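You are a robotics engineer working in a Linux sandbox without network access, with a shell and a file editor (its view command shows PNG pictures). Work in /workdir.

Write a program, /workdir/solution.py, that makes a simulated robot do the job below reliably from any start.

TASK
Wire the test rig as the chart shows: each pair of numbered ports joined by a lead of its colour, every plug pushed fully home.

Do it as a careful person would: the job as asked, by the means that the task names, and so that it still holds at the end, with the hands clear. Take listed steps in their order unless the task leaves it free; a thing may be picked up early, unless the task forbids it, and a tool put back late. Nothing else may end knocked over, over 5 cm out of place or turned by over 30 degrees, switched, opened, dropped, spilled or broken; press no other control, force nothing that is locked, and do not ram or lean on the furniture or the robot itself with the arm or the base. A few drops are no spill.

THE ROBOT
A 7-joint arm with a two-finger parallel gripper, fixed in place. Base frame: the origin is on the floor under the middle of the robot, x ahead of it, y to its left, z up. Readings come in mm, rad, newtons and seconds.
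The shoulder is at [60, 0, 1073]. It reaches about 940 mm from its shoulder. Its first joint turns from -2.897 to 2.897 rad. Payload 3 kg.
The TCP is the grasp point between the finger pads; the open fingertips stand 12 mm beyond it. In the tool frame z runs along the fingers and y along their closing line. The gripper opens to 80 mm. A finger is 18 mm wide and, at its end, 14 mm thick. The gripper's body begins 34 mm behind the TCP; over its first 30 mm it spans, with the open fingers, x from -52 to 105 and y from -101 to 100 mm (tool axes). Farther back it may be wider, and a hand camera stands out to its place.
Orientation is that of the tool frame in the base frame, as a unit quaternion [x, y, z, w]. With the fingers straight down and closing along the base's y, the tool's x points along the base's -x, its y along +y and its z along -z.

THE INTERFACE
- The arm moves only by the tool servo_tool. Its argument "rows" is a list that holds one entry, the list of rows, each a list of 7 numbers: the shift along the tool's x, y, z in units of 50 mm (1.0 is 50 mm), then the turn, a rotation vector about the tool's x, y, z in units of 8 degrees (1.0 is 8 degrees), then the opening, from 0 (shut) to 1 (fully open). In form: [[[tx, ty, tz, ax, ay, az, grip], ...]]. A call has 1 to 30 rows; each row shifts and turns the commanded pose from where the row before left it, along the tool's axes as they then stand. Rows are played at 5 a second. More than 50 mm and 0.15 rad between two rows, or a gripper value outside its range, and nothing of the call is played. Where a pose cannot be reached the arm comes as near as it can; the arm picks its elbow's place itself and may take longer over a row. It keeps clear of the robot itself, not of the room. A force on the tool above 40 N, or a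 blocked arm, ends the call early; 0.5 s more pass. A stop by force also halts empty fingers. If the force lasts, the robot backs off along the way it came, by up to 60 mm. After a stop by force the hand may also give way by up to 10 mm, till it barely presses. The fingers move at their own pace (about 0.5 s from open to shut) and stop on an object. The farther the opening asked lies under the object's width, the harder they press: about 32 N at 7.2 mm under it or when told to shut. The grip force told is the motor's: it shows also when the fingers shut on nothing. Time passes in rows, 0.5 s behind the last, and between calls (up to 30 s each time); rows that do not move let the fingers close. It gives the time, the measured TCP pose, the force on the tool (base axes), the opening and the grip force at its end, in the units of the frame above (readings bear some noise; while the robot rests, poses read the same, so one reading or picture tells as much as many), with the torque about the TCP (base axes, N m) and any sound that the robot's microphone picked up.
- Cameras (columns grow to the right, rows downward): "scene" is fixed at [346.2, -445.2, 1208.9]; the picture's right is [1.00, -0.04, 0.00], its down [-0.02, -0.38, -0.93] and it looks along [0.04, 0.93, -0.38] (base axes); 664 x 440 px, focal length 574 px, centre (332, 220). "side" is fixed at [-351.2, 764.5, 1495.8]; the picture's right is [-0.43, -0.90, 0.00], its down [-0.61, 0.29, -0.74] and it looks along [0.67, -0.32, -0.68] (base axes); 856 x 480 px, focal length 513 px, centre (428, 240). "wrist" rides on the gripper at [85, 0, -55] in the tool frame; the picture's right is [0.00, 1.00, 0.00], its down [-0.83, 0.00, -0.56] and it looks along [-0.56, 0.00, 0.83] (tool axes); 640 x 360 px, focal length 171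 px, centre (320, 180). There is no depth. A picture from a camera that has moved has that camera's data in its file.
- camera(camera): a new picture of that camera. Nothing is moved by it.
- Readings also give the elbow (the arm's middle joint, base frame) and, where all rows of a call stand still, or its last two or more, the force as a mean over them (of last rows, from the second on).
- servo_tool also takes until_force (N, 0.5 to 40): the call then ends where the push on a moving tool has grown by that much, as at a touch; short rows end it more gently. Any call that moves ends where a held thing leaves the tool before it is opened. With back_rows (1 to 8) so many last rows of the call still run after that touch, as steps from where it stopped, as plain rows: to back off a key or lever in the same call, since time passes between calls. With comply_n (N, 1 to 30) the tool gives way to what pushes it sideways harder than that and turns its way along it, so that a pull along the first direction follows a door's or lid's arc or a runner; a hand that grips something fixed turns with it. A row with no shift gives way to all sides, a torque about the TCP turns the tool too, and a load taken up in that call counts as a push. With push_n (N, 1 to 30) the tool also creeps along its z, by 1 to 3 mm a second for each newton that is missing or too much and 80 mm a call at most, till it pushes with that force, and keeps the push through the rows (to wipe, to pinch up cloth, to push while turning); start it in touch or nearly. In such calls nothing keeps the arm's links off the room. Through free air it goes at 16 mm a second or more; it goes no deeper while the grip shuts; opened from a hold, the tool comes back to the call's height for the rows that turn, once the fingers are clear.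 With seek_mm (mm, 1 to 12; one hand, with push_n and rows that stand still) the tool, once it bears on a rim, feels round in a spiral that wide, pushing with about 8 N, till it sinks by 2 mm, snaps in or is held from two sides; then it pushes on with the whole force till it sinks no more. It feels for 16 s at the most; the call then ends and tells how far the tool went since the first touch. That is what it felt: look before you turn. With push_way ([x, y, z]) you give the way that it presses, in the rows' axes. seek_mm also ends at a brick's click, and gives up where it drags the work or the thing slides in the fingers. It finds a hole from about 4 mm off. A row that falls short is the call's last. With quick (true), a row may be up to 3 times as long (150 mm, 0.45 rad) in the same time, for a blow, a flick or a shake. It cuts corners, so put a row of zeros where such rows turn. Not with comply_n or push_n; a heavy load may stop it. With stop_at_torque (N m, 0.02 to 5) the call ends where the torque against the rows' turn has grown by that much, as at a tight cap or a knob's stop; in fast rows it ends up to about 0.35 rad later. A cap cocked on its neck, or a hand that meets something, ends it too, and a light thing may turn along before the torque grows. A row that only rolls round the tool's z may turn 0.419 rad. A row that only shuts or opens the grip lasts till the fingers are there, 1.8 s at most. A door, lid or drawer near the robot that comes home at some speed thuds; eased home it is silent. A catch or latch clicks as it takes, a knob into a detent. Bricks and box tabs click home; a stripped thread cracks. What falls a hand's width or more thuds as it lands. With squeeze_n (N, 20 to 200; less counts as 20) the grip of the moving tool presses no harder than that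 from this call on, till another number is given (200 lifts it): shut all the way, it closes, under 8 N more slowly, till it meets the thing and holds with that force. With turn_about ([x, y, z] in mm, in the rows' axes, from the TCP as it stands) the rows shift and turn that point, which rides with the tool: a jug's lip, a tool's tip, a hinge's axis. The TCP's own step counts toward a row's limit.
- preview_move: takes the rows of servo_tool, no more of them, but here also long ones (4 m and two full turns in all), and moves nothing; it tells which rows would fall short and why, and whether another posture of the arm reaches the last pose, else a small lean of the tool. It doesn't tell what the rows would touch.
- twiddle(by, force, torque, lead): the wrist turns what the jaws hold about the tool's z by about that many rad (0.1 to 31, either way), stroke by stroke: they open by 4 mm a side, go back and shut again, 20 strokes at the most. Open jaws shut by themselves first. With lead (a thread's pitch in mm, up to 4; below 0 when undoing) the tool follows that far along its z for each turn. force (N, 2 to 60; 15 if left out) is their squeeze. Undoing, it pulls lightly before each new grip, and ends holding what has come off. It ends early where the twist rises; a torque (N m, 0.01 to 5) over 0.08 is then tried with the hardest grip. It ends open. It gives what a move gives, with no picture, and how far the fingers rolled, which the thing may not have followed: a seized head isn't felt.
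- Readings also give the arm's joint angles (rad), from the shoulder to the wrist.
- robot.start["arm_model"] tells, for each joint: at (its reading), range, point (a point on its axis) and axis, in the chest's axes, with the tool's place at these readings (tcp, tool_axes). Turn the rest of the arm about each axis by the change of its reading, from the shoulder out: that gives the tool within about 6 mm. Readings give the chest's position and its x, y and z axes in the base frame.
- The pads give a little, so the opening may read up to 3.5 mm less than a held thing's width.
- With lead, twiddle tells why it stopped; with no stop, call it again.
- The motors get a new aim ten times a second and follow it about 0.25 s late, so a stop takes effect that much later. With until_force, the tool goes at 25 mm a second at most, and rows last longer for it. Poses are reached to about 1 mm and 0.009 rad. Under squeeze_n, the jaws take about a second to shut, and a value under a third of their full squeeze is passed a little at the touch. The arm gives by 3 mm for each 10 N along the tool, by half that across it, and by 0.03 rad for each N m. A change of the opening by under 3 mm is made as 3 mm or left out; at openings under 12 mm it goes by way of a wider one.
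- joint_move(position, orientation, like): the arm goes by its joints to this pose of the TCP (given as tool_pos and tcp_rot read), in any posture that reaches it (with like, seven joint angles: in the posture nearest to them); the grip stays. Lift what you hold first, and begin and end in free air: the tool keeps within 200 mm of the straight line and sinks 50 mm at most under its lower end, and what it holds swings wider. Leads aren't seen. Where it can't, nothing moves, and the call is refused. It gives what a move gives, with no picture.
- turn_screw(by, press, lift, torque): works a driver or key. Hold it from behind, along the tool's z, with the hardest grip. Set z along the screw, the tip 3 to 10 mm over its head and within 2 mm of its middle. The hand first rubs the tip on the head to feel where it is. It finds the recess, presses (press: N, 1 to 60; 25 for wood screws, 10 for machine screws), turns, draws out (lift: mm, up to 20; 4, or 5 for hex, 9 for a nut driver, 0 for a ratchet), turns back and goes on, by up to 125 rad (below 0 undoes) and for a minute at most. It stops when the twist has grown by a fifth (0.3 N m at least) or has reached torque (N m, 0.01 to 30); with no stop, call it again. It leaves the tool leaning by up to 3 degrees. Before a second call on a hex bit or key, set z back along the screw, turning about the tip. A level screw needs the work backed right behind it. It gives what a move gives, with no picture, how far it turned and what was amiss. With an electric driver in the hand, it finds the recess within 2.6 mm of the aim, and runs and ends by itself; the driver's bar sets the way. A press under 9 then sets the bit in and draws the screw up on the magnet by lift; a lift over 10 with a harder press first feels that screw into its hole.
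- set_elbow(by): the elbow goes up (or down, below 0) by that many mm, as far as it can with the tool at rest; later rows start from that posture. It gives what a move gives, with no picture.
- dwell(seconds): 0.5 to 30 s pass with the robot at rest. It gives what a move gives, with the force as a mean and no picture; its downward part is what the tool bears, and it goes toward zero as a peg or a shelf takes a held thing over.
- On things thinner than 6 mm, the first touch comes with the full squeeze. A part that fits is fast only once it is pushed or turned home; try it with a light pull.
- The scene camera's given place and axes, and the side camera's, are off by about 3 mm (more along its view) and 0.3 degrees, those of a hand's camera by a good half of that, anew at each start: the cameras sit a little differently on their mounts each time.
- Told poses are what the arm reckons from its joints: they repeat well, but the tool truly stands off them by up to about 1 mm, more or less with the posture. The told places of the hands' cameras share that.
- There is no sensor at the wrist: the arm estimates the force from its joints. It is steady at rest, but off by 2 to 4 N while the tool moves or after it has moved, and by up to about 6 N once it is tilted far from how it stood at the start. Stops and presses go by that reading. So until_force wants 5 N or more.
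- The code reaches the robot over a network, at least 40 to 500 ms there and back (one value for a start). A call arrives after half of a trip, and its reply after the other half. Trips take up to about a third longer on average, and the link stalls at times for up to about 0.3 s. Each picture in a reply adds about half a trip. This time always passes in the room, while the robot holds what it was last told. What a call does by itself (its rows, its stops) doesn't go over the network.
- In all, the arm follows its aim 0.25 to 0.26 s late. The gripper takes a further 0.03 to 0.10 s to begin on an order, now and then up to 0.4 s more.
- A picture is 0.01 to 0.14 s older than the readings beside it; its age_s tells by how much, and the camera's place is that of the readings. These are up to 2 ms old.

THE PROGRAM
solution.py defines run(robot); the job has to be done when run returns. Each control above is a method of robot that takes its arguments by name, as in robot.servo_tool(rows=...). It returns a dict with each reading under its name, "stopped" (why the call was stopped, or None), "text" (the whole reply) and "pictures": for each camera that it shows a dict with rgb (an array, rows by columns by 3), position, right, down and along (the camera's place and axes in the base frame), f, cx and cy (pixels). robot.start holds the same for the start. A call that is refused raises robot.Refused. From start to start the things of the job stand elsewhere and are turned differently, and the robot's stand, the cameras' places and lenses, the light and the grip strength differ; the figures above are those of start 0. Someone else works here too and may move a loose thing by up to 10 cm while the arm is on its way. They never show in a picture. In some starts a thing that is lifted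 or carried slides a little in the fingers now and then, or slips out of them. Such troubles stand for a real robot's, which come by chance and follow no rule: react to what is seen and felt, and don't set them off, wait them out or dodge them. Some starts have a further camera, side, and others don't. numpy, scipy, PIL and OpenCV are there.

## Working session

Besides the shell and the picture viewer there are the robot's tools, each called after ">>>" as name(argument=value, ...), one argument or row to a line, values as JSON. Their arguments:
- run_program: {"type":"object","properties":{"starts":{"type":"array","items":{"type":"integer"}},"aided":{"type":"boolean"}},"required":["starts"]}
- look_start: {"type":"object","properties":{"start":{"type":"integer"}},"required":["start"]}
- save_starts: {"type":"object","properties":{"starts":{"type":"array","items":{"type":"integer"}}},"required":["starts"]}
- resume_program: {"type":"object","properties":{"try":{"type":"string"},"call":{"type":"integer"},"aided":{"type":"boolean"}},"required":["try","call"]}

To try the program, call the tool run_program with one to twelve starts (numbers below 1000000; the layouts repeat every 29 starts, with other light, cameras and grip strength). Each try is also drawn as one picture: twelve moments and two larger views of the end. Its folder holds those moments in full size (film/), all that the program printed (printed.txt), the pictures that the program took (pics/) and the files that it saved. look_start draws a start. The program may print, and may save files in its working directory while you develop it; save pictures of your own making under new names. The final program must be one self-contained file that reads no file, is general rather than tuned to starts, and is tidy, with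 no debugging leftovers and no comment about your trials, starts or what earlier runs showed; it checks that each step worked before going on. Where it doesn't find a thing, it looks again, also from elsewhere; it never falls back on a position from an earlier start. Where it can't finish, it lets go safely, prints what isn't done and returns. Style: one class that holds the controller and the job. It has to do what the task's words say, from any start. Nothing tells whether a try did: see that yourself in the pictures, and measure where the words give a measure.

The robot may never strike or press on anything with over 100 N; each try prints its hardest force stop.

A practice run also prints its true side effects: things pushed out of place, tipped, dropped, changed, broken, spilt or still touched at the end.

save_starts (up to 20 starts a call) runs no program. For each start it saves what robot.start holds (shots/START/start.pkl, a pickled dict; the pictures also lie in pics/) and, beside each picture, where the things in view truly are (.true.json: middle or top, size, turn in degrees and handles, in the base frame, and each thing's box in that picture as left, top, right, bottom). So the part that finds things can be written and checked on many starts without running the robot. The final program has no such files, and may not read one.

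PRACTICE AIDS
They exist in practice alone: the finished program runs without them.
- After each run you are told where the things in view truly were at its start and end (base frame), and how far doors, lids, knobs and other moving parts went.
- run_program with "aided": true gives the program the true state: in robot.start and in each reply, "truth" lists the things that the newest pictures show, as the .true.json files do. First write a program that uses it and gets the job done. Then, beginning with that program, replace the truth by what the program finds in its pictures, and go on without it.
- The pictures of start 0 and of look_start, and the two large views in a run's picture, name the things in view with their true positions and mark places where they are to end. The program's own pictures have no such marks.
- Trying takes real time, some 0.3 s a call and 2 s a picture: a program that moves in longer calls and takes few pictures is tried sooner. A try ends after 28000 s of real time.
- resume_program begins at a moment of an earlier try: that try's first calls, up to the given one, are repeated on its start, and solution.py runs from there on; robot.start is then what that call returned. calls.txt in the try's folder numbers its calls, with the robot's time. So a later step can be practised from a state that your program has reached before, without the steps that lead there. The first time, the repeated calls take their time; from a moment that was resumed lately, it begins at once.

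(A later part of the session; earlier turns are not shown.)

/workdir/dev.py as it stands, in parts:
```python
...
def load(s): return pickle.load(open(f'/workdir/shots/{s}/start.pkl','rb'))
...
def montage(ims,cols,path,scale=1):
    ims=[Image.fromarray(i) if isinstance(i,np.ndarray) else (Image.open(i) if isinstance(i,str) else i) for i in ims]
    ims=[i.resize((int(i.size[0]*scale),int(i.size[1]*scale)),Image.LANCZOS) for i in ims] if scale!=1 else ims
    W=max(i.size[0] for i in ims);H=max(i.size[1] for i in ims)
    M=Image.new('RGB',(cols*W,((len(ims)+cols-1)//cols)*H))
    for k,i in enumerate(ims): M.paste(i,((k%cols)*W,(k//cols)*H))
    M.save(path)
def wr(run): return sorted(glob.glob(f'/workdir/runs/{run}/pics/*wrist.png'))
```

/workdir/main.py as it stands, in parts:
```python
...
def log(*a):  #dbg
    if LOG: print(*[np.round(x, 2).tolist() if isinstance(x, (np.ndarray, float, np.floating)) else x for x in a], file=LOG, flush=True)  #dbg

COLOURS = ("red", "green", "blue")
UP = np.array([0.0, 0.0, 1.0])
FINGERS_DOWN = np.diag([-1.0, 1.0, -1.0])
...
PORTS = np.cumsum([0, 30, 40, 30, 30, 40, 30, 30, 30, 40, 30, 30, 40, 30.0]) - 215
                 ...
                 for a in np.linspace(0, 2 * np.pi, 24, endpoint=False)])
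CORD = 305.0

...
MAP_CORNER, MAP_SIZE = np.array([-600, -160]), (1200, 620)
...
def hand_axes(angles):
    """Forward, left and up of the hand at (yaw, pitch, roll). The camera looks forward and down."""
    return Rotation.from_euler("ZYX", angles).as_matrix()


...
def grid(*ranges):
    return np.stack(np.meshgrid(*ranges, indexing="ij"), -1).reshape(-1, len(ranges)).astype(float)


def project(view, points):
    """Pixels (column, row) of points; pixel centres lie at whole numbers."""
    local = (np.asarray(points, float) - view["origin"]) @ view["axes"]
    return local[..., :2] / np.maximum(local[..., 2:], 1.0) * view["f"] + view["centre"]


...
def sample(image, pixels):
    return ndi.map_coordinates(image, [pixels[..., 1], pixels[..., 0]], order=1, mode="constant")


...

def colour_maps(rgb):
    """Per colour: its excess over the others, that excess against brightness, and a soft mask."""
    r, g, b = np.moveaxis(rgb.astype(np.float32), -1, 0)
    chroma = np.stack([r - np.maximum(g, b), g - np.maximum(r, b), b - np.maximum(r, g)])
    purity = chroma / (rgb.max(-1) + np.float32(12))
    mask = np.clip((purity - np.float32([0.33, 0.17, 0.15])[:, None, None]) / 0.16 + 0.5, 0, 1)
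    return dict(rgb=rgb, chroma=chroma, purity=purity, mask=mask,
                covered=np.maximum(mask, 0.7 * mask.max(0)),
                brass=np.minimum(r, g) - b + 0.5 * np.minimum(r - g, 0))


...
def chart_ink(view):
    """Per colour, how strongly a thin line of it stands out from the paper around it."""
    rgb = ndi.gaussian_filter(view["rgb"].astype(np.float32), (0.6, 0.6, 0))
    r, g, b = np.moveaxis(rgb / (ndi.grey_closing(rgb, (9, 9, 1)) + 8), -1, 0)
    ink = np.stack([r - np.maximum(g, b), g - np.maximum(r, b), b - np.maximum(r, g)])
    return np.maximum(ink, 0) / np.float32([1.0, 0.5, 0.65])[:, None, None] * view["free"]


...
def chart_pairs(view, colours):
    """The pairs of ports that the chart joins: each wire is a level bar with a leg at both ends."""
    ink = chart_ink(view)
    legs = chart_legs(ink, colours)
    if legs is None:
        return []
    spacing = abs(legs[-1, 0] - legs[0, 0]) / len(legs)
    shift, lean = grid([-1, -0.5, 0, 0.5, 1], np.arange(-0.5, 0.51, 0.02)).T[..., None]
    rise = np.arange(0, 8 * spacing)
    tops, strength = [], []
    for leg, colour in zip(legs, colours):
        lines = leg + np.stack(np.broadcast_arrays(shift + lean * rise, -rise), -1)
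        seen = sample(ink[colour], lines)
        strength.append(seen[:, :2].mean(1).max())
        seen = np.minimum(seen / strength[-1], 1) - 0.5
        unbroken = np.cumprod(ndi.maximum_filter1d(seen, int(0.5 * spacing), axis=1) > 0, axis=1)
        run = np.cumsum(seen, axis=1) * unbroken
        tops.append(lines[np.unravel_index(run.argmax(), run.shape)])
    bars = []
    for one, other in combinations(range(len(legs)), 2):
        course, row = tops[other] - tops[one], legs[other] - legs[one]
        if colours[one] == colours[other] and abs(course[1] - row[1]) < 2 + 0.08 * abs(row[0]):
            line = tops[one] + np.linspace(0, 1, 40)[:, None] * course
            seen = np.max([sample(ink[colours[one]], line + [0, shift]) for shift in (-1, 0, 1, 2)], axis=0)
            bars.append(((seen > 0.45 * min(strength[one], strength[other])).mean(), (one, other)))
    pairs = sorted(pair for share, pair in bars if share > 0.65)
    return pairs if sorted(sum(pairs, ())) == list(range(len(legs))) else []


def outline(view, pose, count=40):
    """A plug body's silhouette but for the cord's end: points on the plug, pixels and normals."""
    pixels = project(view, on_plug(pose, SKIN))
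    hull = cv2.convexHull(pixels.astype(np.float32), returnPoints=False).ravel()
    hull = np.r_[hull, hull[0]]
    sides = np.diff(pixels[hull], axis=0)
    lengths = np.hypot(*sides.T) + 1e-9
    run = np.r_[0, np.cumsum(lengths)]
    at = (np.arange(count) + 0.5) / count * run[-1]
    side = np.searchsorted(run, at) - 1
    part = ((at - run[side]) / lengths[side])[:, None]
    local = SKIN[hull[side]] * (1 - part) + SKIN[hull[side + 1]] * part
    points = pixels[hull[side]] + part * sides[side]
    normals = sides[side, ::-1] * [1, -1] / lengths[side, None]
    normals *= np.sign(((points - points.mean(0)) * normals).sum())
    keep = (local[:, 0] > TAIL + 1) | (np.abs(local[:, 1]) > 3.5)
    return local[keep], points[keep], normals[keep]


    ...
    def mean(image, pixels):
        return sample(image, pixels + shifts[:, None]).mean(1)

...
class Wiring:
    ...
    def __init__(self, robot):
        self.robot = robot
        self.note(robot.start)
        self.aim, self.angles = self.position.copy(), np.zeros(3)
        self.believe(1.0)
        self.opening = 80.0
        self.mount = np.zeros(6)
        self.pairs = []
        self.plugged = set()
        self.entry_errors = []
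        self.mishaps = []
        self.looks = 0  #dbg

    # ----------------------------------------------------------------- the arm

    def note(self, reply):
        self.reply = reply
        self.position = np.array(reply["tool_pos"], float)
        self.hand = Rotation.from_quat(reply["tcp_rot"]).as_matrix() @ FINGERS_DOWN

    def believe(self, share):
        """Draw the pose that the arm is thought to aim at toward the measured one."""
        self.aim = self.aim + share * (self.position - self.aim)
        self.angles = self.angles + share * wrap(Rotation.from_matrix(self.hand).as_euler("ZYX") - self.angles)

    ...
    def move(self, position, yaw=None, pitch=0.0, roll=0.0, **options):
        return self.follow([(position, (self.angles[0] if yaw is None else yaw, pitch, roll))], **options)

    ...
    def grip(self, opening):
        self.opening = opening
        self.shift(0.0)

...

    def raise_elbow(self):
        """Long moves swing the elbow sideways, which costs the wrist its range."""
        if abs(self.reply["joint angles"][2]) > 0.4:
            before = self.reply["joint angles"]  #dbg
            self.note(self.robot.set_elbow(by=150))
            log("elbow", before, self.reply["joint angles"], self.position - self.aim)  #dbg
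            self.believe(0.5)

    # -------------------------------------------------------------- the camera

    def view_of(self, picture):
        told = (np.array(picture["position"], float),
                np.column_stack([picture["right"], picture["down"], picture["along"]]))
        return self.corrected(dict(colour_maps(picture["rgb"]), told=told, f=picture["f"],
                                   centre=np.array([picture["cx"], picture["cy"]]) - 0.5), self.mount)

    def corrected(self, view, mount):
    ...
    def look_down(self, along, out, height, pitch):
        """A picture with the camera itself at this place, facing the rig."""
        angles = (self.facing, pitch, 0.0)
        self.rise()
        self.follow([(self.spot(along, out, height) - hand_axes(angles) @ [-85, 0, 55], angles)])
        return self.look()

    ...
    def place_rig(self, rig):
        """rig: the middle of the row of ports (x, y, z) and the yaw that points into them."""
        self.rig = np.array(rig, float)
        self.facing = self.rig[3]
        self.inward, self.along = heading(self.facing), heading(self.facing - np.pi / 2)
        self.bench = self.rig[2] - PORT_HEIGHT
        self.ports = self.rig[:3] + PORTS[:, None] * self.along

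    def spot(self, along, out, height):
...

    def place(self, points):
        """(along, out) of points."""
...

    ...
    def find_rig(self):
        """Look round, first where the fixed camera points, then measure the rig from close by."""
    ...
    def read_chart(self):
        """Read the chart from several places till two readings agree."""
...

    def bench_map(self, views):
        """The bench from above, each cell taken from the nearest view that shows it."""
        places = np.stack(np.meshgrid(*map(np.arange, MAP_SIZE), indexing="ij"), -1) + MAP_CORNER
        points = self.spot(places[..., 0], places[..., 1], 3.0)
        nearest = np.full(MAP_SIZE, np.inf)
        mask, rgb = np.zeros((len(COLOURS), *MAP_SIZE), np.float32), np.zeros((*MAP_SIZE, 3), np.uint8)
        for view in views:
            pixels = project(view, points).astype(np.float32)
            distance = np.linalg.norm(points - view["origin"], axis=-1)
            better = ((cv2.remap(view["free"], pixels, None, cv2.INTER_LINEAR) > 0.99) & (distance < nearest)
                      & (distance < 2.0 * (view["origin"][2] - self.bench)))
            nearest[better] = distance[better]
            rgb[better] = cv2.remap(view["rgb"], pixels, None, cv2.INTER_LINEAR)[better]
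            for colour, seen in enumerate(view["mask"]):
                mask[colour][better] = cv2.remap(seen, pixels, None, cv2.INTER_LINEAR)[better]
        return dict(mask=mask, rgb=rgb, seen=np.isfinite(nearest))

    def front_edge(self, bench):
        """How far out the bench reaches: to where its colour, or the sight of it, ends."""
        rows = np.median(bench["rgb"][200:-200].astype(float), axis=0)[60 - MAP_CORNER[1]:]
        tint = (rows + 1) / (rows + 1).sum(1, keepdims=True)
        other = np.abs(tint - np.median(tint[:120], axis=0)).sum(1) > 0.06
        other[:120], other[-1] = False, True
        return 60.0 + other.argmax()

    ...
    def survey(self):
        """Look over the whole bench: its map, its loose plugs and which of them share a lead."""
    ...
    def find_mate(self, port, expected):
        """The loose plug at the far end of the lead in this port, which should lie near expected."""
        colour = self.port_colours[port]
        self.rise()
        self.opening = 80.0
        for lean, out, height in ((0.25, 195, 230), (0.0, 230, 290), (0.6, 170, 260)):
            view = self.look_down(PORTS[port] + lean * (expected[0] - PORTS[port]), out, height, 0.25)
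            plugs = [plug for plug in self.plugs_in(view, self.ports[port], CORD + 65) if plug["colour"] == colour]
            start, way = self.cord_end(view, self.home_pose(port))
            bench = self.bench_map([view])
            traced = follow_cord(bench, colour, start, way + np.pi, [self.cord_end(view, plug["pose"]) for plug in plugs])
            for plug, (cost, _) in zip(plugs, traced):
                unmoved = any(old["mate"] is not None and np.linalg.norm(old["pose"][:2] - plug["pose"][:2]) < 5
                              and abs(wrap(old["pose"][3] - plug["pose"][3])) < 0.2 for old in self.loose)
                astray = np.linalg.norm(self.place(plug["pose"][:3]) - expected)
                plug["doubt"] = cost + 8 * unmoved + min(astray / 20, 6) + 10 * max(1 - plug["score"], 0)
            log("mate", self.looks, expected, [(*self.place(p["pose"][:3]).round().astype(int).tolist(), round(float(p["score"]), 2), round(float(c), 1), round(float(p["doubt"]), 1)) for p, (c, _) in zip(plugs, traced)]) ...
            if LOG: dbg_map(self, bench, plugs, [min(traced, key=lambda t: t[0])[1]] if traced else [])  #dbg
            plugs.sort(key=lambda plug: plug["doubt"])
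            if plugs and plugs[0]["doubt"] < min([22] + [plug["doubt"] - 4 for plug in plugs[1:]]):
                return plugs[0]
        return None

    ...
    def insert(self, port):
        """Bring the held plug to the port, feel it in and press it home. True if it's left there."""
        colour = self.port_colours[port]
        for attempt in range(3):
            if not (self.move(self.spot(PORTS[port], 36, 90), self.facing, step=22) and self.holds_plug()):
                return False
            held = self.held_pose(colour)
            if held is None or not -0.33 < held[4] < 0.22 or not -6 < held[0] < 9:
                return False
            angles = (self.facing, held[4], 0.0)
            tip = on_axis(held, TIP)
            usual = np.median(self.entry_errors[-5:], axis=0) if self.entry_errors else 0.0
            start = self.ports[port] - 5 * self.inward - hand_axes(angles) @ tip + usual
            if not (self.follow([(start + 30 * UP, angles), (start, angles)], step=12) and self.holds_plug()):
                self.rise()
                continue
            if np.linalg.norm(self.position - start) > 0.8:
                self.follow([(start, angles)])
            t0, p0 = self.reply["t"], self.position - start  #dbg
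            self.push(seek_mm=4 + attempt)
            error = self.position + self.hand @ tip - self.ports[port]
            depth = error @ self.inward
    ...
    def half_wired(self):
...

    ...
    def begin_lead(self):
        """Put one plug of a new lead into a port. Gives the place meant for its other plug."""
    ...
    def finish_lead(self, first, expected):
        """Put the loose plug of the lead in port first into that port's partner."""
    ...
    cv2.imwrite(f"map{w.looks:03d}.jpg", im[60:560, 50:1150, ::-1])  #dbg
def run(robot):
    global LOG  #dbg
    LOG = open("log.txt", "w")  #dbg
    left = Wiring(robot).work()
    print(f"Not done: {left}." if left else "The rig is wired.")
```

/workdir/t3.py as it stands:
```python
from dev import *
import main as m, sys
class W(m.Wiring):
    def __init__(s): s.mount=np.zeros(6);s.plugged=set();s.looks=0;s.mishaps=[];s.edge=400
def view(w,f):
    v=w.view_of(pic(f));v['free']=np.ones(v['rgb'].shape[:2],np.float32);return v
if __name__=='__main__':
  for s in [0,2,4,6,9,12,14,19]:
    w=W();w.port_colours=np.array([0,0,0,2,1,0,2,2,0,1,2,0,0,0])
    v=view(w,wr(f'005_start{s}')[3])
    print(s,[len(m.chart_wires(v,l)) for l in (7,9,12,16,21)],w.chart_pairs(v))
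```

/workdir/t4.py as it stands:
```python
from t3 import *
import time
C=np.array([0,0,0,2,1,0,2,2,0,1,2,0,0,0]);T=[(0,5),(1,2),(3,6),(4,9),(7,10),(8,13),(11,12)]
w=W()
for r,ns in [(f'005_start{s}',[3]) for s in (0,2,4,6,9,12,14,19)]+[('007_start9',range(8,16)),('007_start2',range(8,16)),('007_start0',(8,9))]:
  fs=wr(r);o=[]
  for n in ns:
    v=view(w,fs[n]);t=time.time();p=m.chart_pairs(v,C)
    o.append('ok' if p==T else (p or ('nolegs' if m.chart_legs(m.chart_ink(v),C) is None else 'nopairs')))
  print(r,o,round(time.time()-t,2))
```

```bash
cd /workdir && python - <<'E'
s=open('main.py').read()
old=s[s.index('    bars = []\n    for one, other'):s.index('def outline')]
new='''    pairs = []
    for one, other in combinations(range(len(legs)), 2):
        course, row = tops[other] - tops[one], legs[other] - legs[one]
        if colours[one] == colours[other] and abs(course[1] - row[1]) < 2 + 0.08 * abs(row[0]):
            line = np.linspace(tops[one], tops[other], int(abs(row[0])))
            seen = np.max([sample(ink[colours[one]], line + [0, down]) for down in (-1, 0, 1, 2)], axis=0)
            if ndi.maximum_filter1d(seen, gap).min() > 0.45 * min(strength[one], strength[other]):
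                pairs.append((one, other))
    return pairs if sorted(sum(pairs, ())) == list(range(len(legs))) else []


'''
s=s.replace(old,new)
s=s.replace('''    rise = np.arange(0, 8 * spacing)
''','''    rise, gap = np.arange(0, 8 * spacing), int(0.55 * spacing)
''').replace("ndi.maximum_filter1d(seen, int(0.5 * spacing), axis=1)","ndi.maximum_filter1d(seen, gap, axis=1)")
open('main.py','w').write(s)
E
python t4.py
```

```text
005_start0 ['ok'] 0.29
005_start2 ['ok'] 0.3
005_start4 ['nopairs'] 0.56
005_start6 ['ok'] 0.3
005_start9 ['nopairs'] 0.55
005_start12 ['nolegs'] 0.51
005_start14 ['nopairs'] 0.53
005_start19 ['nolegs'] 0.52
007_start9 ['nopairs', 'nopairs', 'nopairs', 'nopairs', 'ok', 'nopairs', 'ok', 'ok'] 0.29
007_start2 ['ok', 'ok', 'ok', 'ok', 'ok', 'ok', 'ok', 'ok'] 0.31
007_start0 ['ok', 'ok'] 0.32
```

```bash
cd /workdir && cat > t5.py <<'E'
from t3 import *
import inspect
C=np.array([0,0,0,2,1,0,2,2,0,1,2,0,0,0])
src=inspect.getsource(m.chart_pairs).replace("    return pairs if","    return tops,pairs,legs,gap\n    return pairs if");ns=dict(vars(m));exec(src,ns)
w=W();ims=[]
for r,n in (('007_start9',9),('005_start4',3),('005_start14',3)):
    v=view(w,wr(r)[n]);ink=m.chart_ink(v);tops,pairs,legs,gap=ns['chart_pairs'](v,C);print(pairs,gap)
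    im=cv2.resize(np.clip(np.moveaxis(ink,0,-1)*900,0,255).astype(np.uint8),None,fx=3,fy=3,interpolation=cv2.INTER_NEAREST)
    for q in list(legs)+tops: cv2.circle(im,(int(q[0]*3+1),int(q[1]*3+1)),2,(255,255,255),-1)
    x=int(legs[:,0].min()*3-20);y=int(legs[:,1].max()*3+30)
    ims.append(im[y-250:y,x:x+620])
montage(ims,3,'v/a.png')
E
python t5.py
```

```text
[(0, 5), (1, 2), (3, 6), (7, 10), (8, 13), (11, 12)] 7
[(0, 5), (1, 2), (3, 6), (7, 10), (8, 13), (11, 12)] 7
[(0, 5), (1, 2), (3, 6), (4, 9), (8, 13), (11, 12)] 6
```

View /workdir/v/a.png

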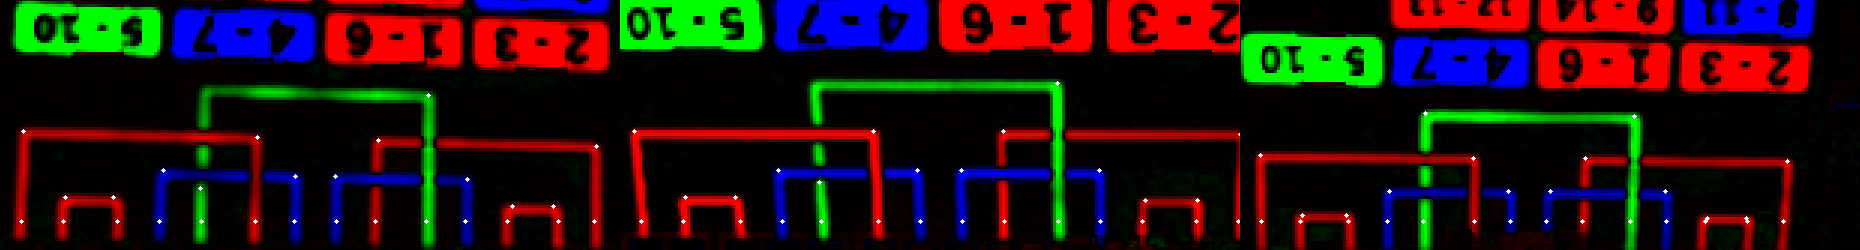

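```bash
cd /workdir && python - <<'E'
s=open('main.py').read()
old=s[s.index('    spacing = abs(legs[-1'):s.index('def outline')]
new='''    spacing = abs(legs[-1, 0] - legs[0, 0]) / len(legs)
    strength = [sample(ndi.maximum_filter(ink[colour], 2), leg[None])[0] for leg, colour in zip(legs, colours)]
    crossed = [ndi.maximum_filter(np.delete(ink, colour, 0).max(0), 3) > 0.4 * np.median(strength)
               for colour in range(len(COLOURS))]

    def drawn(port, lines):
        """Along lines: above 0 where the port's wire shows, and how far it runs on unbroken."""
        seen = np.minimum(sample(ink[colours[port]], lines) / strength[port], 1) - 0.45
        seen = np.maximum(seen, sample(crossed[colours[port]].astype(float), lines) * 0.46 - 0.45)
        return seen, np.cumprod(ndi.maximum_filter1d(seen, int(0.45 * spacing), axis=1) > 0, axis=1)

    shift, lean = grid([-1, -0.5, 0, 0.5, 1], np.arange(-0.5, 0.51, 0.02)).T[..., None]
    rise = np.arange(0, 8 * spacing)
    tops = []
    for port, leg in enumerate(legs):
        lines = leg + np.stack(np.broadcast_arrays(shift + lean * rise, -rise), -1)
        seen, unbroken = drawn(port, lines)
        run = np.cumsum(seen - 0.02, axis=1) * unbroken
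        tops.append(lines[np.unravel_index(run.argmax(), run.shape)])
    pairs = []
    for one, other in combinations(range(len(legs)), 2):
        course, row = tops[other] - tops[one], legs[other] - legs[one]
        if colours[one] == colours[other] and abs(course[1] - row[1]) < 2 + 0.08 * abs(row[0]):
            lines = [np.linspace(tops[one] + [0, a], tops[other] + [0, b], int(abs(row[0])))
                     for a, b in grid(range(-1, 3), range(-1, 3))]
            seen, unbroken = drawn(one, np.array(lines))
            if (unbroken[:, -1] * (seen > 0.05).mean(1)).max() > 0.5:
                pairs.append((one, other))
    return pairs if sorted(sum(pairs, ())) == list(range(len(legs))) else []


'''
s=s.replace(old,new)
open('main.py','w').write(s)
E
python t4.py
```

```text
005_start0 ['ok'] 0.41
005_start2 ['ok'] 0.41
005_start4 ['ok'] 0.39
005_start6 ['ok'] 0.41
005_start9 ['ok'] 0.39
005_start12 ['nolegs'] 0.58
005_start14 ['ok'] 0.4
005_start19 ['nolegs'] 0.58
007_start9 ['ok', 'ok', 'ok', 'ok', 'ok', 'ok', 'ok', 'ok'] 0.38
007_start2 ['ok', 'ok', 'ok', 'ok', 'ok', 'ok', 'ok', 'ok'] 0.38
007_start0 ['ok', 'ok'] 0.39
```

```bash
cd /workdir && cat > t6.py <<'E'
from t3 import *
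from scipy import ndimage as ndi
ims=[]
for s in range(20):
    p=load(s)['pictures']['scene'];ims.append(cv2.resize(p['rgb'],(266,176),interpolation=cv2.INTER_AREA))
montage(ims,5,'v/a.png')
for r in ('007_start0','007_start2'):
    w=W();c=np.load(f'runs/{r}/cal.npy');w.place_rig(c[:4]);w.mount=c[4:10]
    n=13 if r[-1]=='0' else 19
    vs=[view(w,f) for f in wr(r)[n-3:n+1]]
    b=w.bench_map(vs);rgb=b['rgb'].astype(np.float32)
    base=np.median(rgb[200:-200,220:390].reshape(-1,3),0);print(base)
    R,G,B=np.moveaxis(rgb/base,-1,0)
    ch=np.stack([R-np.maximum(G,B),G-np.maximum(R,B),B-np.maximum(R,G)])[:,100:-100,200:420]
    for k in range(3):
        ridge=(ch[k]==ndi.maximum_filter(ch[k],(1,7)))&(ch[k]>0.08)
        print(k,np.percentile(ch[k][ridge],[10,30,50,70,95]).round(2),np.percentile(ch[k],[50,90,95]).round(3))
E
python t6.py
```

```text
[147. 134. 112.]
0 [0.23 0.47 0.5  0.56 0.81] [-0.014  0.011  0.075]
1 [0.25 0.28 0.3  0.32 0.45] [-0.009  0.005  0.009]
2 [0.09 0.1  0.31 0.35 0.51] [0.003 0.039 0.159]
[143. 127. 106.]
0 [0.25 0.33 0.38 0.44 0.75] [-0.018  0.008  0.104]
1 [0.19 0.22 0.24 0.26 0.44] [-0.001  0.011  0.016]
2 [0.08 0.1  0.25 0.29 0.39] [-0.005  0.022  0.093]
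```

View /workdir/v/a.png

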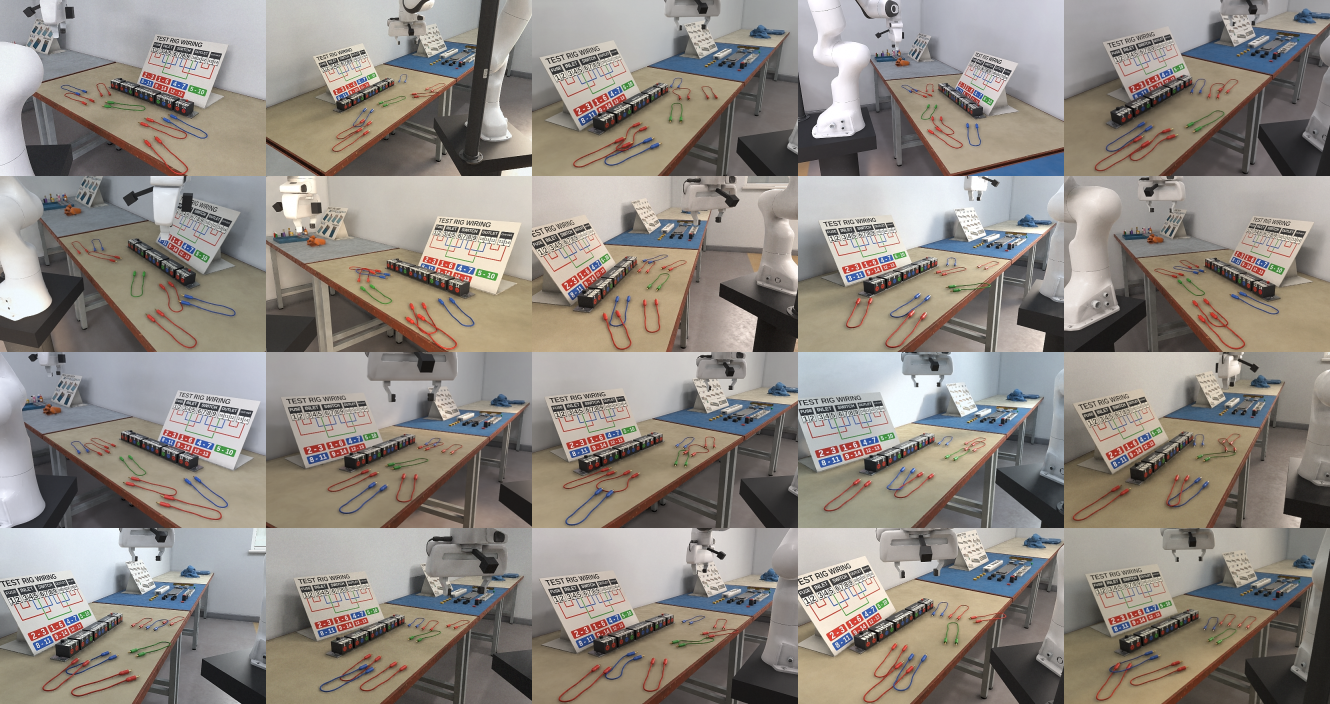

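```bash
cd /workdir && python - <<'E'
s=open('main.py').read()
old=s[s.index('    def bench_map'):s.index('    def front_edge')]
new='''    def bench_map(self, views):
        """The bench from above, each cell taken from the nearest view that shows it."""
        places = np.stack(np.meshgrid(*map(np.arange, MAP_SIZE), indexing="ij"), -1) + MAP_CORNER
        points = self.spot(places[..., 0], places[..., 1], 3.0)
        nearest, rgb = np.full(MAP_SIZE, np.inf), np.zeros((*MAP_SIZE, 3), np.uint8)
        for view in views:
            pixels = project(view, points).astype(np.float32)
            distance = np.linalg.norm(points - view["origin"], axis=-1)
            better = ((cv2.remap(view["free"], pixels, None, cv2.INTER_LINEAR) > 0.99) & (distance < nearest)
                      & (distance < 2.0 * (view["origin"][2] - self.bench)))
            nearest[better] = distance[better]
            rgb[better] = cv2.remap(view["rgb"], pixels, None, cv2.INTER_LINEAR)[better]
        seen = np.isfinite(nearest)
        bare = np.median(rgb[seen & (np.abs(places[..., 0]) < 450) & (np.abs(places[..., 1] - 150) < 90)], axis=0)
        tinted = (rgb / bare).astype(np.float32)
        purity = np.maximum(excess(tinted) / (tinted.max(-1) + 0.08), 0)
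        purity -= ndi.grey_opening(purity, (1, 21, 21))
        return dict(mask=np.clip((purity - 0.05) / np.float32([0.33, 0.24, 0.22])[:, None, None], 0, 1),
                    rgb=rgb, seen=seen)

'''
s=s.replace(old,new)
s=s.replace('''def colour_maps(rgb):
    """Per colour: its excess over the others, that excess against brightness, and a soft mask."""
    r, g, b = np.moveaxis(rgb.astype(np.float32), -1, 0)
    chroma = np.stack([r - np.maximum(g, b), g - np.maximum(r, b), b - np.maximum(r, g)])
''','''def excess(rgb):
    """By how much red, green and blue each pass the other two."""
    r, g, b = np.moveaxis(rgb.astype(np.float32), -1, 0)
    return np.stack([r - np.maximum(g, b), g - np.maximum(r, b), b - np.maximum(r, g)])


def colour_maps(rgb):
    """Per colour: its excess over the others, that excess against brightness, and a soft mask."""
    r, g, b = np.moveaxis(rgb.astype(np.float32), -1, 0)
    chroma = excess(rgb)
''')
s=s.replace('''    r, g, b = np.moveaxis(rgb / (ndi.grey_closing(rgb, (9, 9, 1)) + 8), -1, 0)
    ink = np.stack([r - np.maximum(g, b), g - np.maximum(r, b), b - np.maximum(r, g)])
''','''    ink = excess(rgb / (ndi.grey_closing(rgb, (9, 9, 1)) + 8))
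''')
s=s.replace("CORD = 305.0","CORD = 318.0")
old=s[s.index('    def raise_elbow'):s.index('    # -------------------------------------------------------------- the camera')]
new='''    def raise_elbow(self, limit=0.25):
        """Turns of the hand swing the elbow sideways bit by bit. Bring it back; only high up."""
        joints = self.reply["joint angles"]
        if max(abs(joints[2]), abs(joints[4]) - 0.3) < limit:
            return
        bearing = np.arctan2(self.aim[1], self.aim[0] - 60)
        like = [bearing, 0.4, 0.0, 1.9, 0.0, 1.1, bearing - self.angles[0]]
        turn = Rotation.from_matrix(hand_axes(self.angles) @ FINGERS_DOWN).as_quat()
        t0 = self.reply["t"]  #dbg
        try:
            self.note(self.robot.joint_move(position=self.aim.tolist(), orientation=turn.tolist(),
                                            like=[float(angle) for angle in like]))
        except self.robot.Refused:
            log("elbow refused")  #dbg
            self.note(self.robot.set_elbow(by=150))
        log("elbow", np.array(joints), np.array(self.reply["joint angles"]), self.position - self.aim, self.reply["t"] - t0, self.reply["stopped"])  #dbg
        self.believe(1.0 if self.reply["stopped"] else 0.5)

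'''
s=s.replace(old,new)
s=s.replace('''        self.reply = reply
''','''        self.reply = reply
        if LOG: print(round(reply["t"], 1), np.round(reply["tool_pos"]).tolist(), np.round(reply["joint angles"], 2).tolist(), reply["opening"], reply["force"], reply.get("stopped"), [l for l in reply.get("text", "").splitlines() if "sound" in l or "heard" in l], file=JOINTS, flush=True)  #dbg
''')
s=s.replace('''    global LOG  #dbg
    LOG = open("log.txt", "w")  #dbg
''','''    global LOG, JOINTS  #dbg
    LOG, JOINTS = open("log.txt", "w"), open("joints.txt", "w")  #dbg
''')
s=s.replace('''np.round(x, 2).tolist() if isinstance(x, (np.ndarray, float, np.floating)) else x''','''np.round(np.asarray(x, float), 2).tolist() if isinstance(x, (np.ndarray, float, np.floating)) else x''')
s=s.replace('''            view = self.look_down(PORTS[port] + lean * (expected[0] - PORTS[port]), out, height, 0.25)
''','''            view = self.look_down(PORTS[port] + lean * (expected[0] - PORTS[port]), out, height, 0.25)
            self.raise_elbow()
''')
s=s.replace("self.move(self.spot(PORTS[port], 36, 90), self.facing, step=22)","self.move(self.spot(PORTS[port], 8, 90), self.facing, step=22)")
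s=s.replace("[(start + 30 * UP, angles), (start, angles)], step=12","[(start + 45 * UP, angles), (start, angles)], step=12")
open('main.py','w').write(s)
exp=s[:s.index('def run(robot)')]+'''
class Exp(Wiring):
    def push(self, **options):
        way = self.inward @ hand_axes(self.angles) @ FINGERS_DOWN
        self.note(self.robot.servo_tool(rows=[[[0.0] * 7] * 5], push_n=8, push_way=way.tolist(), **options))
        log(self.reply["text"][:900])
        self.believe(1.0)
    def press_and_release(self):
        for i in range(22):
            self.aim = self.aim + 1.0 * self.inward
            way = self.inward @ hand_axes(self.angles) @ FINGERS_DOWN / 50
            self.note(self.robot.servo_tool(rows=[[[*way.tolist(), 0, 0, 0, 0]] + [[0.0] * 7] * 3]))
            log("  step", i, "out", float(self.place(self.position)[1]), "F", np.array(self.reply["force"]) @ hand_axes(self.angles), self.reply["grasp_force"], self.reply["stopped"], [l for l in self.reply["text"].splitlines() if "sound" in l or "heard" in l or "click" in l])
            if self.reply["stopped"] or self.place(self.position)[1] < 10.5: break
        self.believe(1.0)
        self.grip(18.0)
        self.rise()
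def run(robot):
    global LOG, JOINTS
    LOG, JOINTS = open("log.txt", "w"), open("joints.txt", "w")
    w = Exp(robot)
    w.find_rig(); w.read_chart()
    e = w.begin_lead()
    if w.half_wired(): w.finish_lead(w.half_wired()[0], e)
    w.survey()
'''
open('solution.py','w').write(exp)
E
python t4.py | tail -3
```

```text
007_start9 ['ok', 'ok', 'ok', 'ok', 'ok', 'ok', 'ok', 'ok'] 0.42
007_start2 ['ok', 'ok', 'ok', 'ok', 'ok', 'ok', 'ok', 'ok'] 0.43
007_start0 ['ok', 'ok'] 0.4
```

>>> run_program(
  starts=[2,9,12],
)

```text
start 2: the program ran to its end; ended at 157 s after 111 calls; force stops 0; side effects: none; picture: runs/008_start2/film.png
truly, at the start (base frame, mm): red lead middle [240.0, 595.0, 744.0]; red plug middle [298.0, 528.0, 746.0], turned 54.0 degrees; red plug middle [335.0, 548.0, 746.0], turned -174.0 degrees; red lead middle [629.0, 275.0, 743.0]; red plug middle [532.0, 272.0, 746.0], turned -129.0 degrees; red plug middle [540.0, 313.0, 746.0], turned 91.0 degrees; blue lead middle [158.0, 608.0, 743.0]; blue plug middle [178.0, 507.0, 746.0], turned 134.0 degrees; blue plug middle [217.0, 524.0, 746.0], turned 137.0 degrees; green lead middle [429.0, 362.0, 743.0]; green plug middle [327.0, 376.0, 746.0], turned -162.0 degrees; green plug middle [341.0, 415.0, 746.0], turned 146.0 degrees; blue lead middle [792.0, 251.0, 743.0]; blue plug middle [692.0, 275.0, 746.0], turned -124.0 degrees; blue plug middle [710.0, 313.0, 746.0], turned 171.0 degrees; red lead middle [176.0, 697.0, 743.0]
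truly, at the end (base frame, mm): red lead middle [240.0, 595.0, 744.0]; red plug middle [298.0, 528.0, 746.0], turned 54.0 degrees; red plug middle [335.0, 548.0, 746.0], turned -174.0 degrees; red lead middle [517.0, 318.0, 752.0]; red plug middle [566.0, 401.0, 766.0], turned -15.0 degrees; red plug middle [595.0, 373.0, 766.0], turned 38.0 degrees; blue lead middle [158.0, 608.0, 743.0]; blue plug middle [178.0, 507.0, 746.0], turned 134.0 degrees; blue plug middle [217.0, 524.0, 746.0], turned 137.0 degrees; green lead middle [429.0, 362.0, 743.0]; green plug middle [327.0, 376.0, 746.0], turned -150.0 degrees; green plug middle [341.0, 415.0, 746.0], turned 139.0 degrees; blue lead middle [792.0, 251.0, 743.0]; blue plug middle [692.0, 275.0, 746.0], turned -173.0 degrees; blue plug middle [710.0, 313.0, 746.0], turned 171.0 degrees; red lead middle [176.0, 697.0, 743.0]

start 9: the program ran to its end; ended at 176 s after 113 calls; force stops 0; side effects: none; picture: runs/008_start9/film.png
truly, at the start (base frame, mm): red lead middle [489.0, -40.0, 743.0]; red plug middle [430.0, -124.0, 746.0], turned 22.0 degrees; red plug middle [468.0, -141.0, 746.0], turned 35.0 degrees; red lead middle [132.0, -391.0, 743.0]; red plug middle [193.0, -308.0, 746.0], turned 5.0 degrees; red plug middle [221.0, -340.0, 746.0], turned 21.0 degrees; blue lead middle [572.0, -111.0, 743.0]; blue plug middle [520.0, -197.0, 746.0], turned 74.0 degrees; blue plug middle [558.0, -215.0, 746.0], turned 108.0 degrees; green lead middle [322.0, -254.0, 743.0]; green plug middle [379.0, -168.0, 746.0], turned 82.0 degrees; green plug middle [408.0, -198.0, 746.0], turned 30.0 degrees; blue lead middle [258.0, -520.0, 743.0]; blue plug middle [297.0, -425.0, 746.0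], turned 85.0 degrees; blue plug middle [332.0, -448.0, 746.0], turned 71.0 degrees; red lead middle [681.0, -79.0, 743.0]
truly, at the end (base frame, mm): red lead middle [489.0, -40.0, 743.0]; red plug middle [430.0, -124.0, 746.0], turned 156.0 degrees; red plug middle [468.0, -141.0, 746.0], turned 24.0 degrees; red lead middle [132.0, -391.0, 743.0]; red plug middle [193.0, -308.0, 746.0], turned 5.0 degrees; red plug middle [221.0, -340.0, 746.0], turned 21.0 degrees; blue lead middle [572.0, -111.0, 743.0]; blue plug middle [520.0, -197.0, 746.0], turned 74.0 degrees; blue plug middle [558.0, -215.0, 746.0], turned 108.0 degrees; green lead middle [405.0, -293.0, 752.0]; green plug middle [528.0, -298.0, 766.0], turned -68.0 degrees; green plug middle [408.0, -418.0, 766.0], turned 42.0 degrees; blue lead middle [258.0, -520.0, 743.0]; blue plug middle [297.0, -425.0, 746.0], turned 85.0 degrees; blue plug middle [332.0, -448.0, 746.0], turned 71.0 degrees; red lead middle [681.0, -79.0, 743.0]

start 12: the program ran to its end; ended at 241 s after 146 calls; force stops 1, the hardest at 45 N; side effects: none; picture: runs/008_start12/film.png
truly, at the start (base frame, mm): red lead middle [181.0, 674.0, 743.0]; red plug middle [233.0, 597.0, 746.0], turned 69.0 degrees; red plug middle [262.0, 628.0, 746.0], turned -155.0 degrees; red lead middle [482.0, 296.0, 743.0]; red plug middle [402.0, 339.0, 746.0], turned -150.0 degrees; red plug middle [430.0, 371.0, 746.0], turned 81.0 degrees; blue lead middle [37.0, 746.0, 743.0]; blue plug middle [117.0, 681.0, 746.0], turned 175.0 degrees; blue plug middle [136.0, 719.0, 746.0], turned 83.0 degrees; green lead middle [404.0, 383.0, 743.0]; green plug middle [302.0, 392.0, 746.0], turned -158.0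 degrees; green plug middle [314.0, 433.0, 746.0], turned 146.0 degrees; blue lead middle [602.0, 321.0, 743.0]; blue plug middle [505.0, 356.0, 746.0], turned 178.0 degrees; blue plug middle [527.0, 392.0, 746.0], turned 165.0 degrees; red lead middle [222.0, 782.0, 743.0]
truly, at the end (base frame, mm): red lead middle [181.0, 674.0, 743.0]; red plug middle [233.0, 597.0, 746.0], turned 69.0 degrees; red plug middle [262.0, 628.0, 746.0], turned -155.0 degrees; red lead middle [467.0, 333.0, 747.0]; red plug middle [402.0, 339.0, 746.0], turned 46.0 degrees; red plug middle [386.0, 421.0, 746.0], turned 48.0 degrees; blue lead middle [37.0, 746.0, 743.0]; blue plug middle [117.0, 681.0, 746.0], turned 175.0 degrees; blue plug middle [136.0, 719.0, 746.0], turned 83.0 degrees; green lead middle [370.0, 543.0, 755.0]; green plug middle [488.0, 549.0, 766.0], turned -46.0 degrees; green plug middle [368.0, 670.0, 766.0], turned -13.0 degrees; blue lead middle [602.0, 321.0, 743.0]; blue plug middle [505.0, 356.0, 746.0], turned 86.0 degrees; blue plug middle [527.0, 392.0, 746.0], turned 165.0 degrees; red lead middle [222.0, 782.0, 743.0]
```

```bash
cd /workdir && grep -v '^rig\|^chart\|^options' runs/008_start2/log.txt | cut -c1-330 | head -48; for s in 9 12; do echo; grep  'step\|elbow\|seek\|held\| port' runs/008_start$s/log.txt | cut -c1-150 | head -32; done
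```

```text
survey 13 27.2 edge 287.0 loose 14 [('b', -197, 165, 1.16, 4.7, 316), ('b', -212, 204, 1.15, 4.7, 316), ('r', 295, 233, 1.11, 1.1, 320), ('r', 272, 198, 1.11, 1.1, 320), ('r', 218, 121, 1.14, 2.0, 316), ('r', -142, 107, 1.12, 3.2, 320), ('r', 194, 87, 1.11, 2.0, 316), ('g', 1, 193, 1.03, 3.0, 320), ('g', -16, 154, 1.02, 3.0, 320
landing 65.9 11 [180.0, 190.0]
pick 15 37.6 red [215.37, 121.23] h 6.0 yaw 123.4 rise 0.02 shape [0.82, 0.98] hemmed 0.0 tcp 14.5 0.0
  grip 10.7 32.1 [0.01, 0.28, -0.0] [-1.8, -0.1, 3.4] [0.211, 0.616, 0.264, 2.161, -0.386, 0.41, -2.175]
  held 16 [0.54, -1.23, -9.01] -1.97 shape 0.91 guess [0.0, -8.5] 0.0 opening 10.7
t: 62.3
tool_pos: [560.3, 395.4, 775.6]
tcp_rot: [-0.382, 0.924, 0.002, 0.01]
force: [-1.1, -2.1, 0.5]
mean force: [-4.32, -4.16, 0.04]
ft_torque: [-0.11, -0.02, -0.04]
opening: 10.7
grasp_force: 31.8
joint angles: [0.307, 0.759, 0.368, 1.841, -0.452, 0.604, 0.173]
elbow: [311.0, 111.0, 1248.7]
joints allow a turn about the tool's z of: [2.793, -4.189]
the tool went since the first touch: [2.7, 2.8, 0.2]
chest position: [-0.0, 0.1, 1073.0]
chest axes: [[1.0, 0.0, 0.0], [0.0, 1.0, 0.0], [0.0, 0.0, 1.0]]
heard: snap
stopped in row 5: it sank and bears again, or is held from two sides; the commanded pose is now the measured one
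  seek 12 start [-0.3, 0.28, -0.18] err [12.67, -0.25, -1.23] dt 4.8 ang [-0.28, 0.82, -0.23]  it sank and bears again, or 10.7
  step 0 out 17.98 F [-4.63, -1.43, 1.89] 31.8 None []
  step 1 out 17.62 F [-7.94, -0.66, 2.76] 31.7 None []
  step 2 out 16.84 F [-8.15, -0.59, 2.56] 31.8 None []
  step 3 out 16.42 F [-10.27, -0.59, 2.7] 31.7 None []
  step 4 out 16.42 F [-14.91, 0.11, 4.1] 32.6 None []
  step 5 out 16.35 F [-17.58, -0.61, 4.95] 31.8 None []
  step 6 out 16.28 F [-21.73, 0.02, 6.34] 32.0 None []
  step 7 out 16.28 F [-21.65, -0.05, 6.43] 31.8 None []
  step 8 out 16.14 F [-24.89, 0.64, 7.6] 32.1 None []
  step 9 out 15.22 F [-25.65, -0.42, 8.31] 31.7 None []
  step 10 out 14.44 F [-25.71, -0.35, 8.91] 31.7 None []
  step 11 out 13.8 F [-26.86, -0.77, 8.04] 31.6 None []
  step 12 out 12.11 F [-24.55, 0.58, 6.79] 32.1 None []
  step 13 out 12.04 F [-27.29, -0.21, 7.55] 32.4 None []
  step 14 out 10.55 F [-28.09, 0.29, 6.66] 32.5 None []
  step 15 out 10.27 F [-31.11, 1.06, 7.53] 32.4 None []
OFF 86.7 [6.3, 6.0, 1.4] [0.3, 0.714, 0.4, 1.791, -0.408, 0.705, 0.14]
OFF 87.8 [3.48, 3.12, 0.66] [0.389, 0.885, 0.386, 1.415, -0.347, 1.204, 0.077]
  port 12 17 [0.67, 0.31, -0.0] shape 0.77
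elbow [0.18, 0.36, 0.47, 2.07, -0.24, 1.01, 0.01] [0.63, 0.32, 0.01, 2.08, -0.05, 0.99, -0.12] [-0.44, 0.18, 0.49] 1.6 None
mate 18 [180.0, 190.0] [(170, 182, 1.11, 1.1, 1.7), (274, 197, 1.04, 337.3, 350.0), (296, 232, 1.01, 573.3, 587.3), (-142, 108, 0.99, 1139.3, 1153.4), (-129, 68, 0.94, 1184.0, 1198.6)]
pick 20 96.7 red [168.65, 183.88] h 6.0 yaw -106.66 rise -2.51 shape [0.99, 0.99] hemmed 0.0 tcp 14.5 0.0
  grip 10.7 32.2 [-0.48, 0.08, 0.1] [-2.2, -0.2, 2.4] [0.742, 0.482, -0.124, 2.419, 0.237, 0.251, 1.464]
  held 21 [0.61, -1.02, -8.7] -2.62 shape 0.91 guess [0.0, -8.5] 0.0 opening 10.7
t: 117.7
tool_pos: [585.7, 364.6, 778.2]

elbow [-1.1, 0.28, -0.25, 2.13, -0.16, 1.09, -0.47] [-1.22, 0.28, -0.13, 2.13, -0.2, 1.09, -0.44] [-0.12, 0.08, -0.0] 2.0 None
  held 16 [0.86, -0.15, -8.38] -2.47 shape 0.92 guess [0.0, -8.5] 0.0 opening 10.6
elbow: [200.8, -197.9, 1290.9]
stopped in row 5: it sank and bears again, or is held from two sides; the commanded pose is now the measured one
  seek 5 start [-0.06, 0.46, -0.06] err [9.93, -0.69, -0.94] dt 7.0 ang [0.24, 0.51, 0.07]  it sank and bears again, or 10.6
  step 0 out 21.22 F [-3.03, 0.08, 0.5] 37.7 None []
  step 1 out 21.15 F [-6.73, -0.98, 1.93] 37.9 None []
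  step 2 out 21.15 F [-9.25, -0.69, 2.62] 38.3 None []
  step 3 out 20.72 F [-11.9, -1.82, 3.71] 38.1 None []
  step 4 out 20.65 F [-12.88, -2.1, 4.14] 38.1 None []
  step 5 out 20.37 F [-15.18, -1.74, 5.22] 37.9 None []
  step 6 out 20.02 F [-17.0, -1.03, 5.69] 37.8 None []
  step 7 out 19.45 F [-18.32, -2.65, 6.43] 38.8 None []
  step 8 out 18.67 F [-19.72, -2.37, 6.78] 38.2 None []
  step 9 out 18.04 F [-20.28, -2.51, 7.2] 37.8 None []
  step 10 out 15.99 F [-18.11, -1.88, 6.42] 38.0 None ['heard: snap']
  step 11 out 15.99 F [-22.29, -2.15, 8.17] 38.4 None []
  step 12 out 15.91 F [-22.08, -2.22, 8.16] 37.7 None []
  step 13 out 15.91 F [-23.69, -1.37, 6.71] 37.6 None []
  step 14 out 14.85 F [-24.11, -2.57, 8.83] 38.2 None []
  step 15 out 14.43 F [-25.7, -2.71, 7.89] 38.4 None []
  step 16 out 13.65 F [-27.25, -2.43, 7.94] 38.0 None []
  step 17 out 13.02 F [-27.95, -2.57, 8.36] 37.8 None []
  step 18 out 11.95 F [-28.16, -2.64, 8.47] 38.3 None []
  step 19 out 11.11 F [-28.16, -2.64, 8.27] 37.4 None []
  step 20 out 10.33 F [-29.35, -2.85, 8.61] 37.4 None []
  port 5 17 [0.41, -0.32, -0.0] shape 0.83
elbow [-1.45, 0.11, 0.83, 2.44, -0.06, 0.87, 0.21] [-0.66, 0.08, 0.04, 2.44, 0.06, 0.87, 0.13] [-0.07, -0.11, -0.37] 2.4 None
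  held 21 [0.94, 0.58, -8.63] -3.6 shape 0.9 guess [0.0, -8.5] 0.0 opening 10.6
elbow: [328.1, -45.0, 1253.9]
stopped in row 5: it sank and bears again, or is held from two sides; the commanded pose is now the measured one
  seek 10 start [0.22, -0.16, 0.45] err [12.7, 0.39, 0.57] dt 12.9 ang [0.34, 1.56, 0.47]  it sank and bears again, or 10.6

  held 17 [1.06, -0.56, -8.41] -3.31 shape 0.92 guess [0.0, -8.5] 0.0 opening 10.5
elbow: [253.0, 240.1, 1181.0]
stopped in row 5: it sank and bears again, or is held from two sides; the commanded pose is now the measured one
  seek 5 start [0.59, -0.22, -0.21] err [7.96, -0.19, -0.52] dt 7.1 ang [-0.08, 0.07, 0.03]  it sank and bears again, or 10.5
  step 0 out 23.57 F [-5.47, -2.69, 3.32] 42.4 None []
  step 1 out 23.5 F [-8.6, -4.18, 4.39] 43.0 None []
  step 2 out 23.35 F [-12.91, -4.75, 5.74] 42.6 None []
  step 3 out 23.28 F [-14.39, -3.98, 6.02] 43.1 None []
  step 4 out 22.86 F [-16.57, -5.04, 6.25] 43.1 None []
  step 5 out 22.51 F [-18.94, -4.48, 6.88] 43.0 None []
  step 6 out 22.15 F [-21.1, -5.68, 7.51] 43.3 None []
  step 7 out 22.08 F [-22.26, -5.9, 8.17] 43.2 None []
  step 8 out 22.01 F [-26.01, -6.47, 9.49] 43.3 None []
  step 9 out 21.87 F [-29.68, -7.11, 11.0] 42.7 None []
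  step 10 out 21.87 F [-29.62, -7.18, 10.89] 43.7 None []
  step 11 out 21.16 F [-33.1, -7.89, 11.89] 43.0 None []
  step 12 out 19.47 F [-33.16, -9.23, 12.09] 43.2 None []
  step 13 out 18.9 F [-33.79, -8.17, 12.13] 42.5 None []
  step 14 out 18.05 F [-33.85, -8.24, 12.43] 43.1 None []
  step 15 out 16.99 F [-33.76, -9.59, 12.63] 42.7 None []
  step 16 out 16.64 F [-34.27, -8.53, 12.46] 42.6 None []
  step 17 out 14.59 F [-34.22, -9.73, 12.05] 43.0 None []
  step 18 out 14.02 F [-34.72, -8.67, 11.98] 43.6 None []
  step 19 out 12.39 F [-33.59, -10.01, 13.12] 42.9 None []
  step 20 out 11.26 F [-33.74, -10.01, 13.03] 42.7 None []
  step 21 out 10.49 F [-33.01, -10.01, 13.39] 42.9 None []
  port 5 18 [-4.33, -0.45, -0.0] shape 0.87
elbow: [241.0, 250.9, 1177.2]
  step 0 out 19.04 F [-8.55, -2.59, 2.35] 42.4 None []
  step 1 out 18.97 F [-13.14, -3.21, 3.38] 43.2 None []
  step 2 out 18.97 F [-13.07, -3.14, 3.38] 43.0 None []
  step 3 out 18.83 F [-18.71, -4.4, 6.42] 43.8 None []
```

```bash
cd /workdir && grep  'step\|seek\|held\| port\|snap\|FAIL\|STOP\|^pick\|mate' runs/008_start12/log.txt | cut -c1-150 | sed -n '27,110p' | awk '!/step/ || /snap/ || NR%3==0'; grep -n "snap" runs/008_start9/log.txt runs/008_start2/log.txt | cut -c1-150; python - <<'E'
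import pickle
s=pickle.load(open('shots/0/start.pkl','rb'));print([k for k in s])
E
```

```text
  port 5 18 [-4.33, -0.45, -0.0] shape 0.87
  step 1 out 18.97 F [-13.14, -3.21, 3.38] 43.2 None []
  step 4 out 18.83 F [-21.4, -6.09, 7.33] 43.1 None []
  step 7 out 18.55 F [-29.66, -7.27, 9.78] 43.0 None []
  step 9 out 13.67 F [-22.68, -5.52, 5.64] 43.4 None ['heard: snap']
  step 10 out 13.6 F [-25.65, -6.22, 6.66] 43.2 None []
  step 13 out 13.03 F [-34.18, -7.82, 10.51] 42.9 None []
  step 16 out 10.41 F [-36.32, -8.66, 8.73] 42.9 None []
  port 5 19 [-0.18, -0.49, -0.0] shape 0.82
mate 20 [80.0, 190.0] [(65, 212, 1.16, 1.0, 2.4)]
pick 22 169.9 green [64.89, 213.32] h 6.0 yaw -105.07 rise -2.04 shape [1.0, 1.0] hemmed 0.0 tcp 14.5 0.0
  held 23 [0.8, -0.92, -8.32] -0.75 shape 0.94 guess [0.0, -8.5] 6.0 opening 10.9
heard: snap
stopped in row 5: it sank and bears again, or is held from two sides; the commanded pose is now the measured one
  seek 10 start [-0.82, -0.32, -0.32] err [13.48, -0.48, -1.19] dt 13.0 ang [-0.44, 0.45, 0.74]  it sank and bears again, or 10.9
  step 1 out 17.35 F [-9.51, -2.36, 3.88] 42.2 None []
  step 4 out 15.94 F [-15.15, -2.52, 5.51] 42.9 None []
  step 7 out 15.87 F [-23.55, -2.91, 7.96] 43.2 None []
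  step 10 out 15.16 F [-32.3, -4.22, 10.33] 43.1 None []
  step 13 out 12.4 F [-31.88, -4.08, 9.42] 43.1 None []
  step 16 out 10.56 F [-34.28, -3.95, 9.93] 42.7 None []
  port 10 24 [-0.16, -0.27, -0.0] shape 0.78
runs/008_start9/log.txt:37:  step 10 out 15.99 F [-18.11, -1.88, 6.42] 38.0 None ['heard: snap']
runs/008_start9/log.txt:71:heard: snap
runs/008_start2/log.txt:24:heard: snap
runs/008_start2/log.txt:75:  step 8 out 17.06 F [-15.24, -0.2, 4.11] 32.2 None ['heard: snap']
['stopped', 'text', 't', 'tool_pos', 'tcp_rot', 'force', 'ft_torque', 'opening', 'grasp_force', 'joint angles', 'elbow', 'chest position', 'chest axes', 'pictures', 'arm_model']
```

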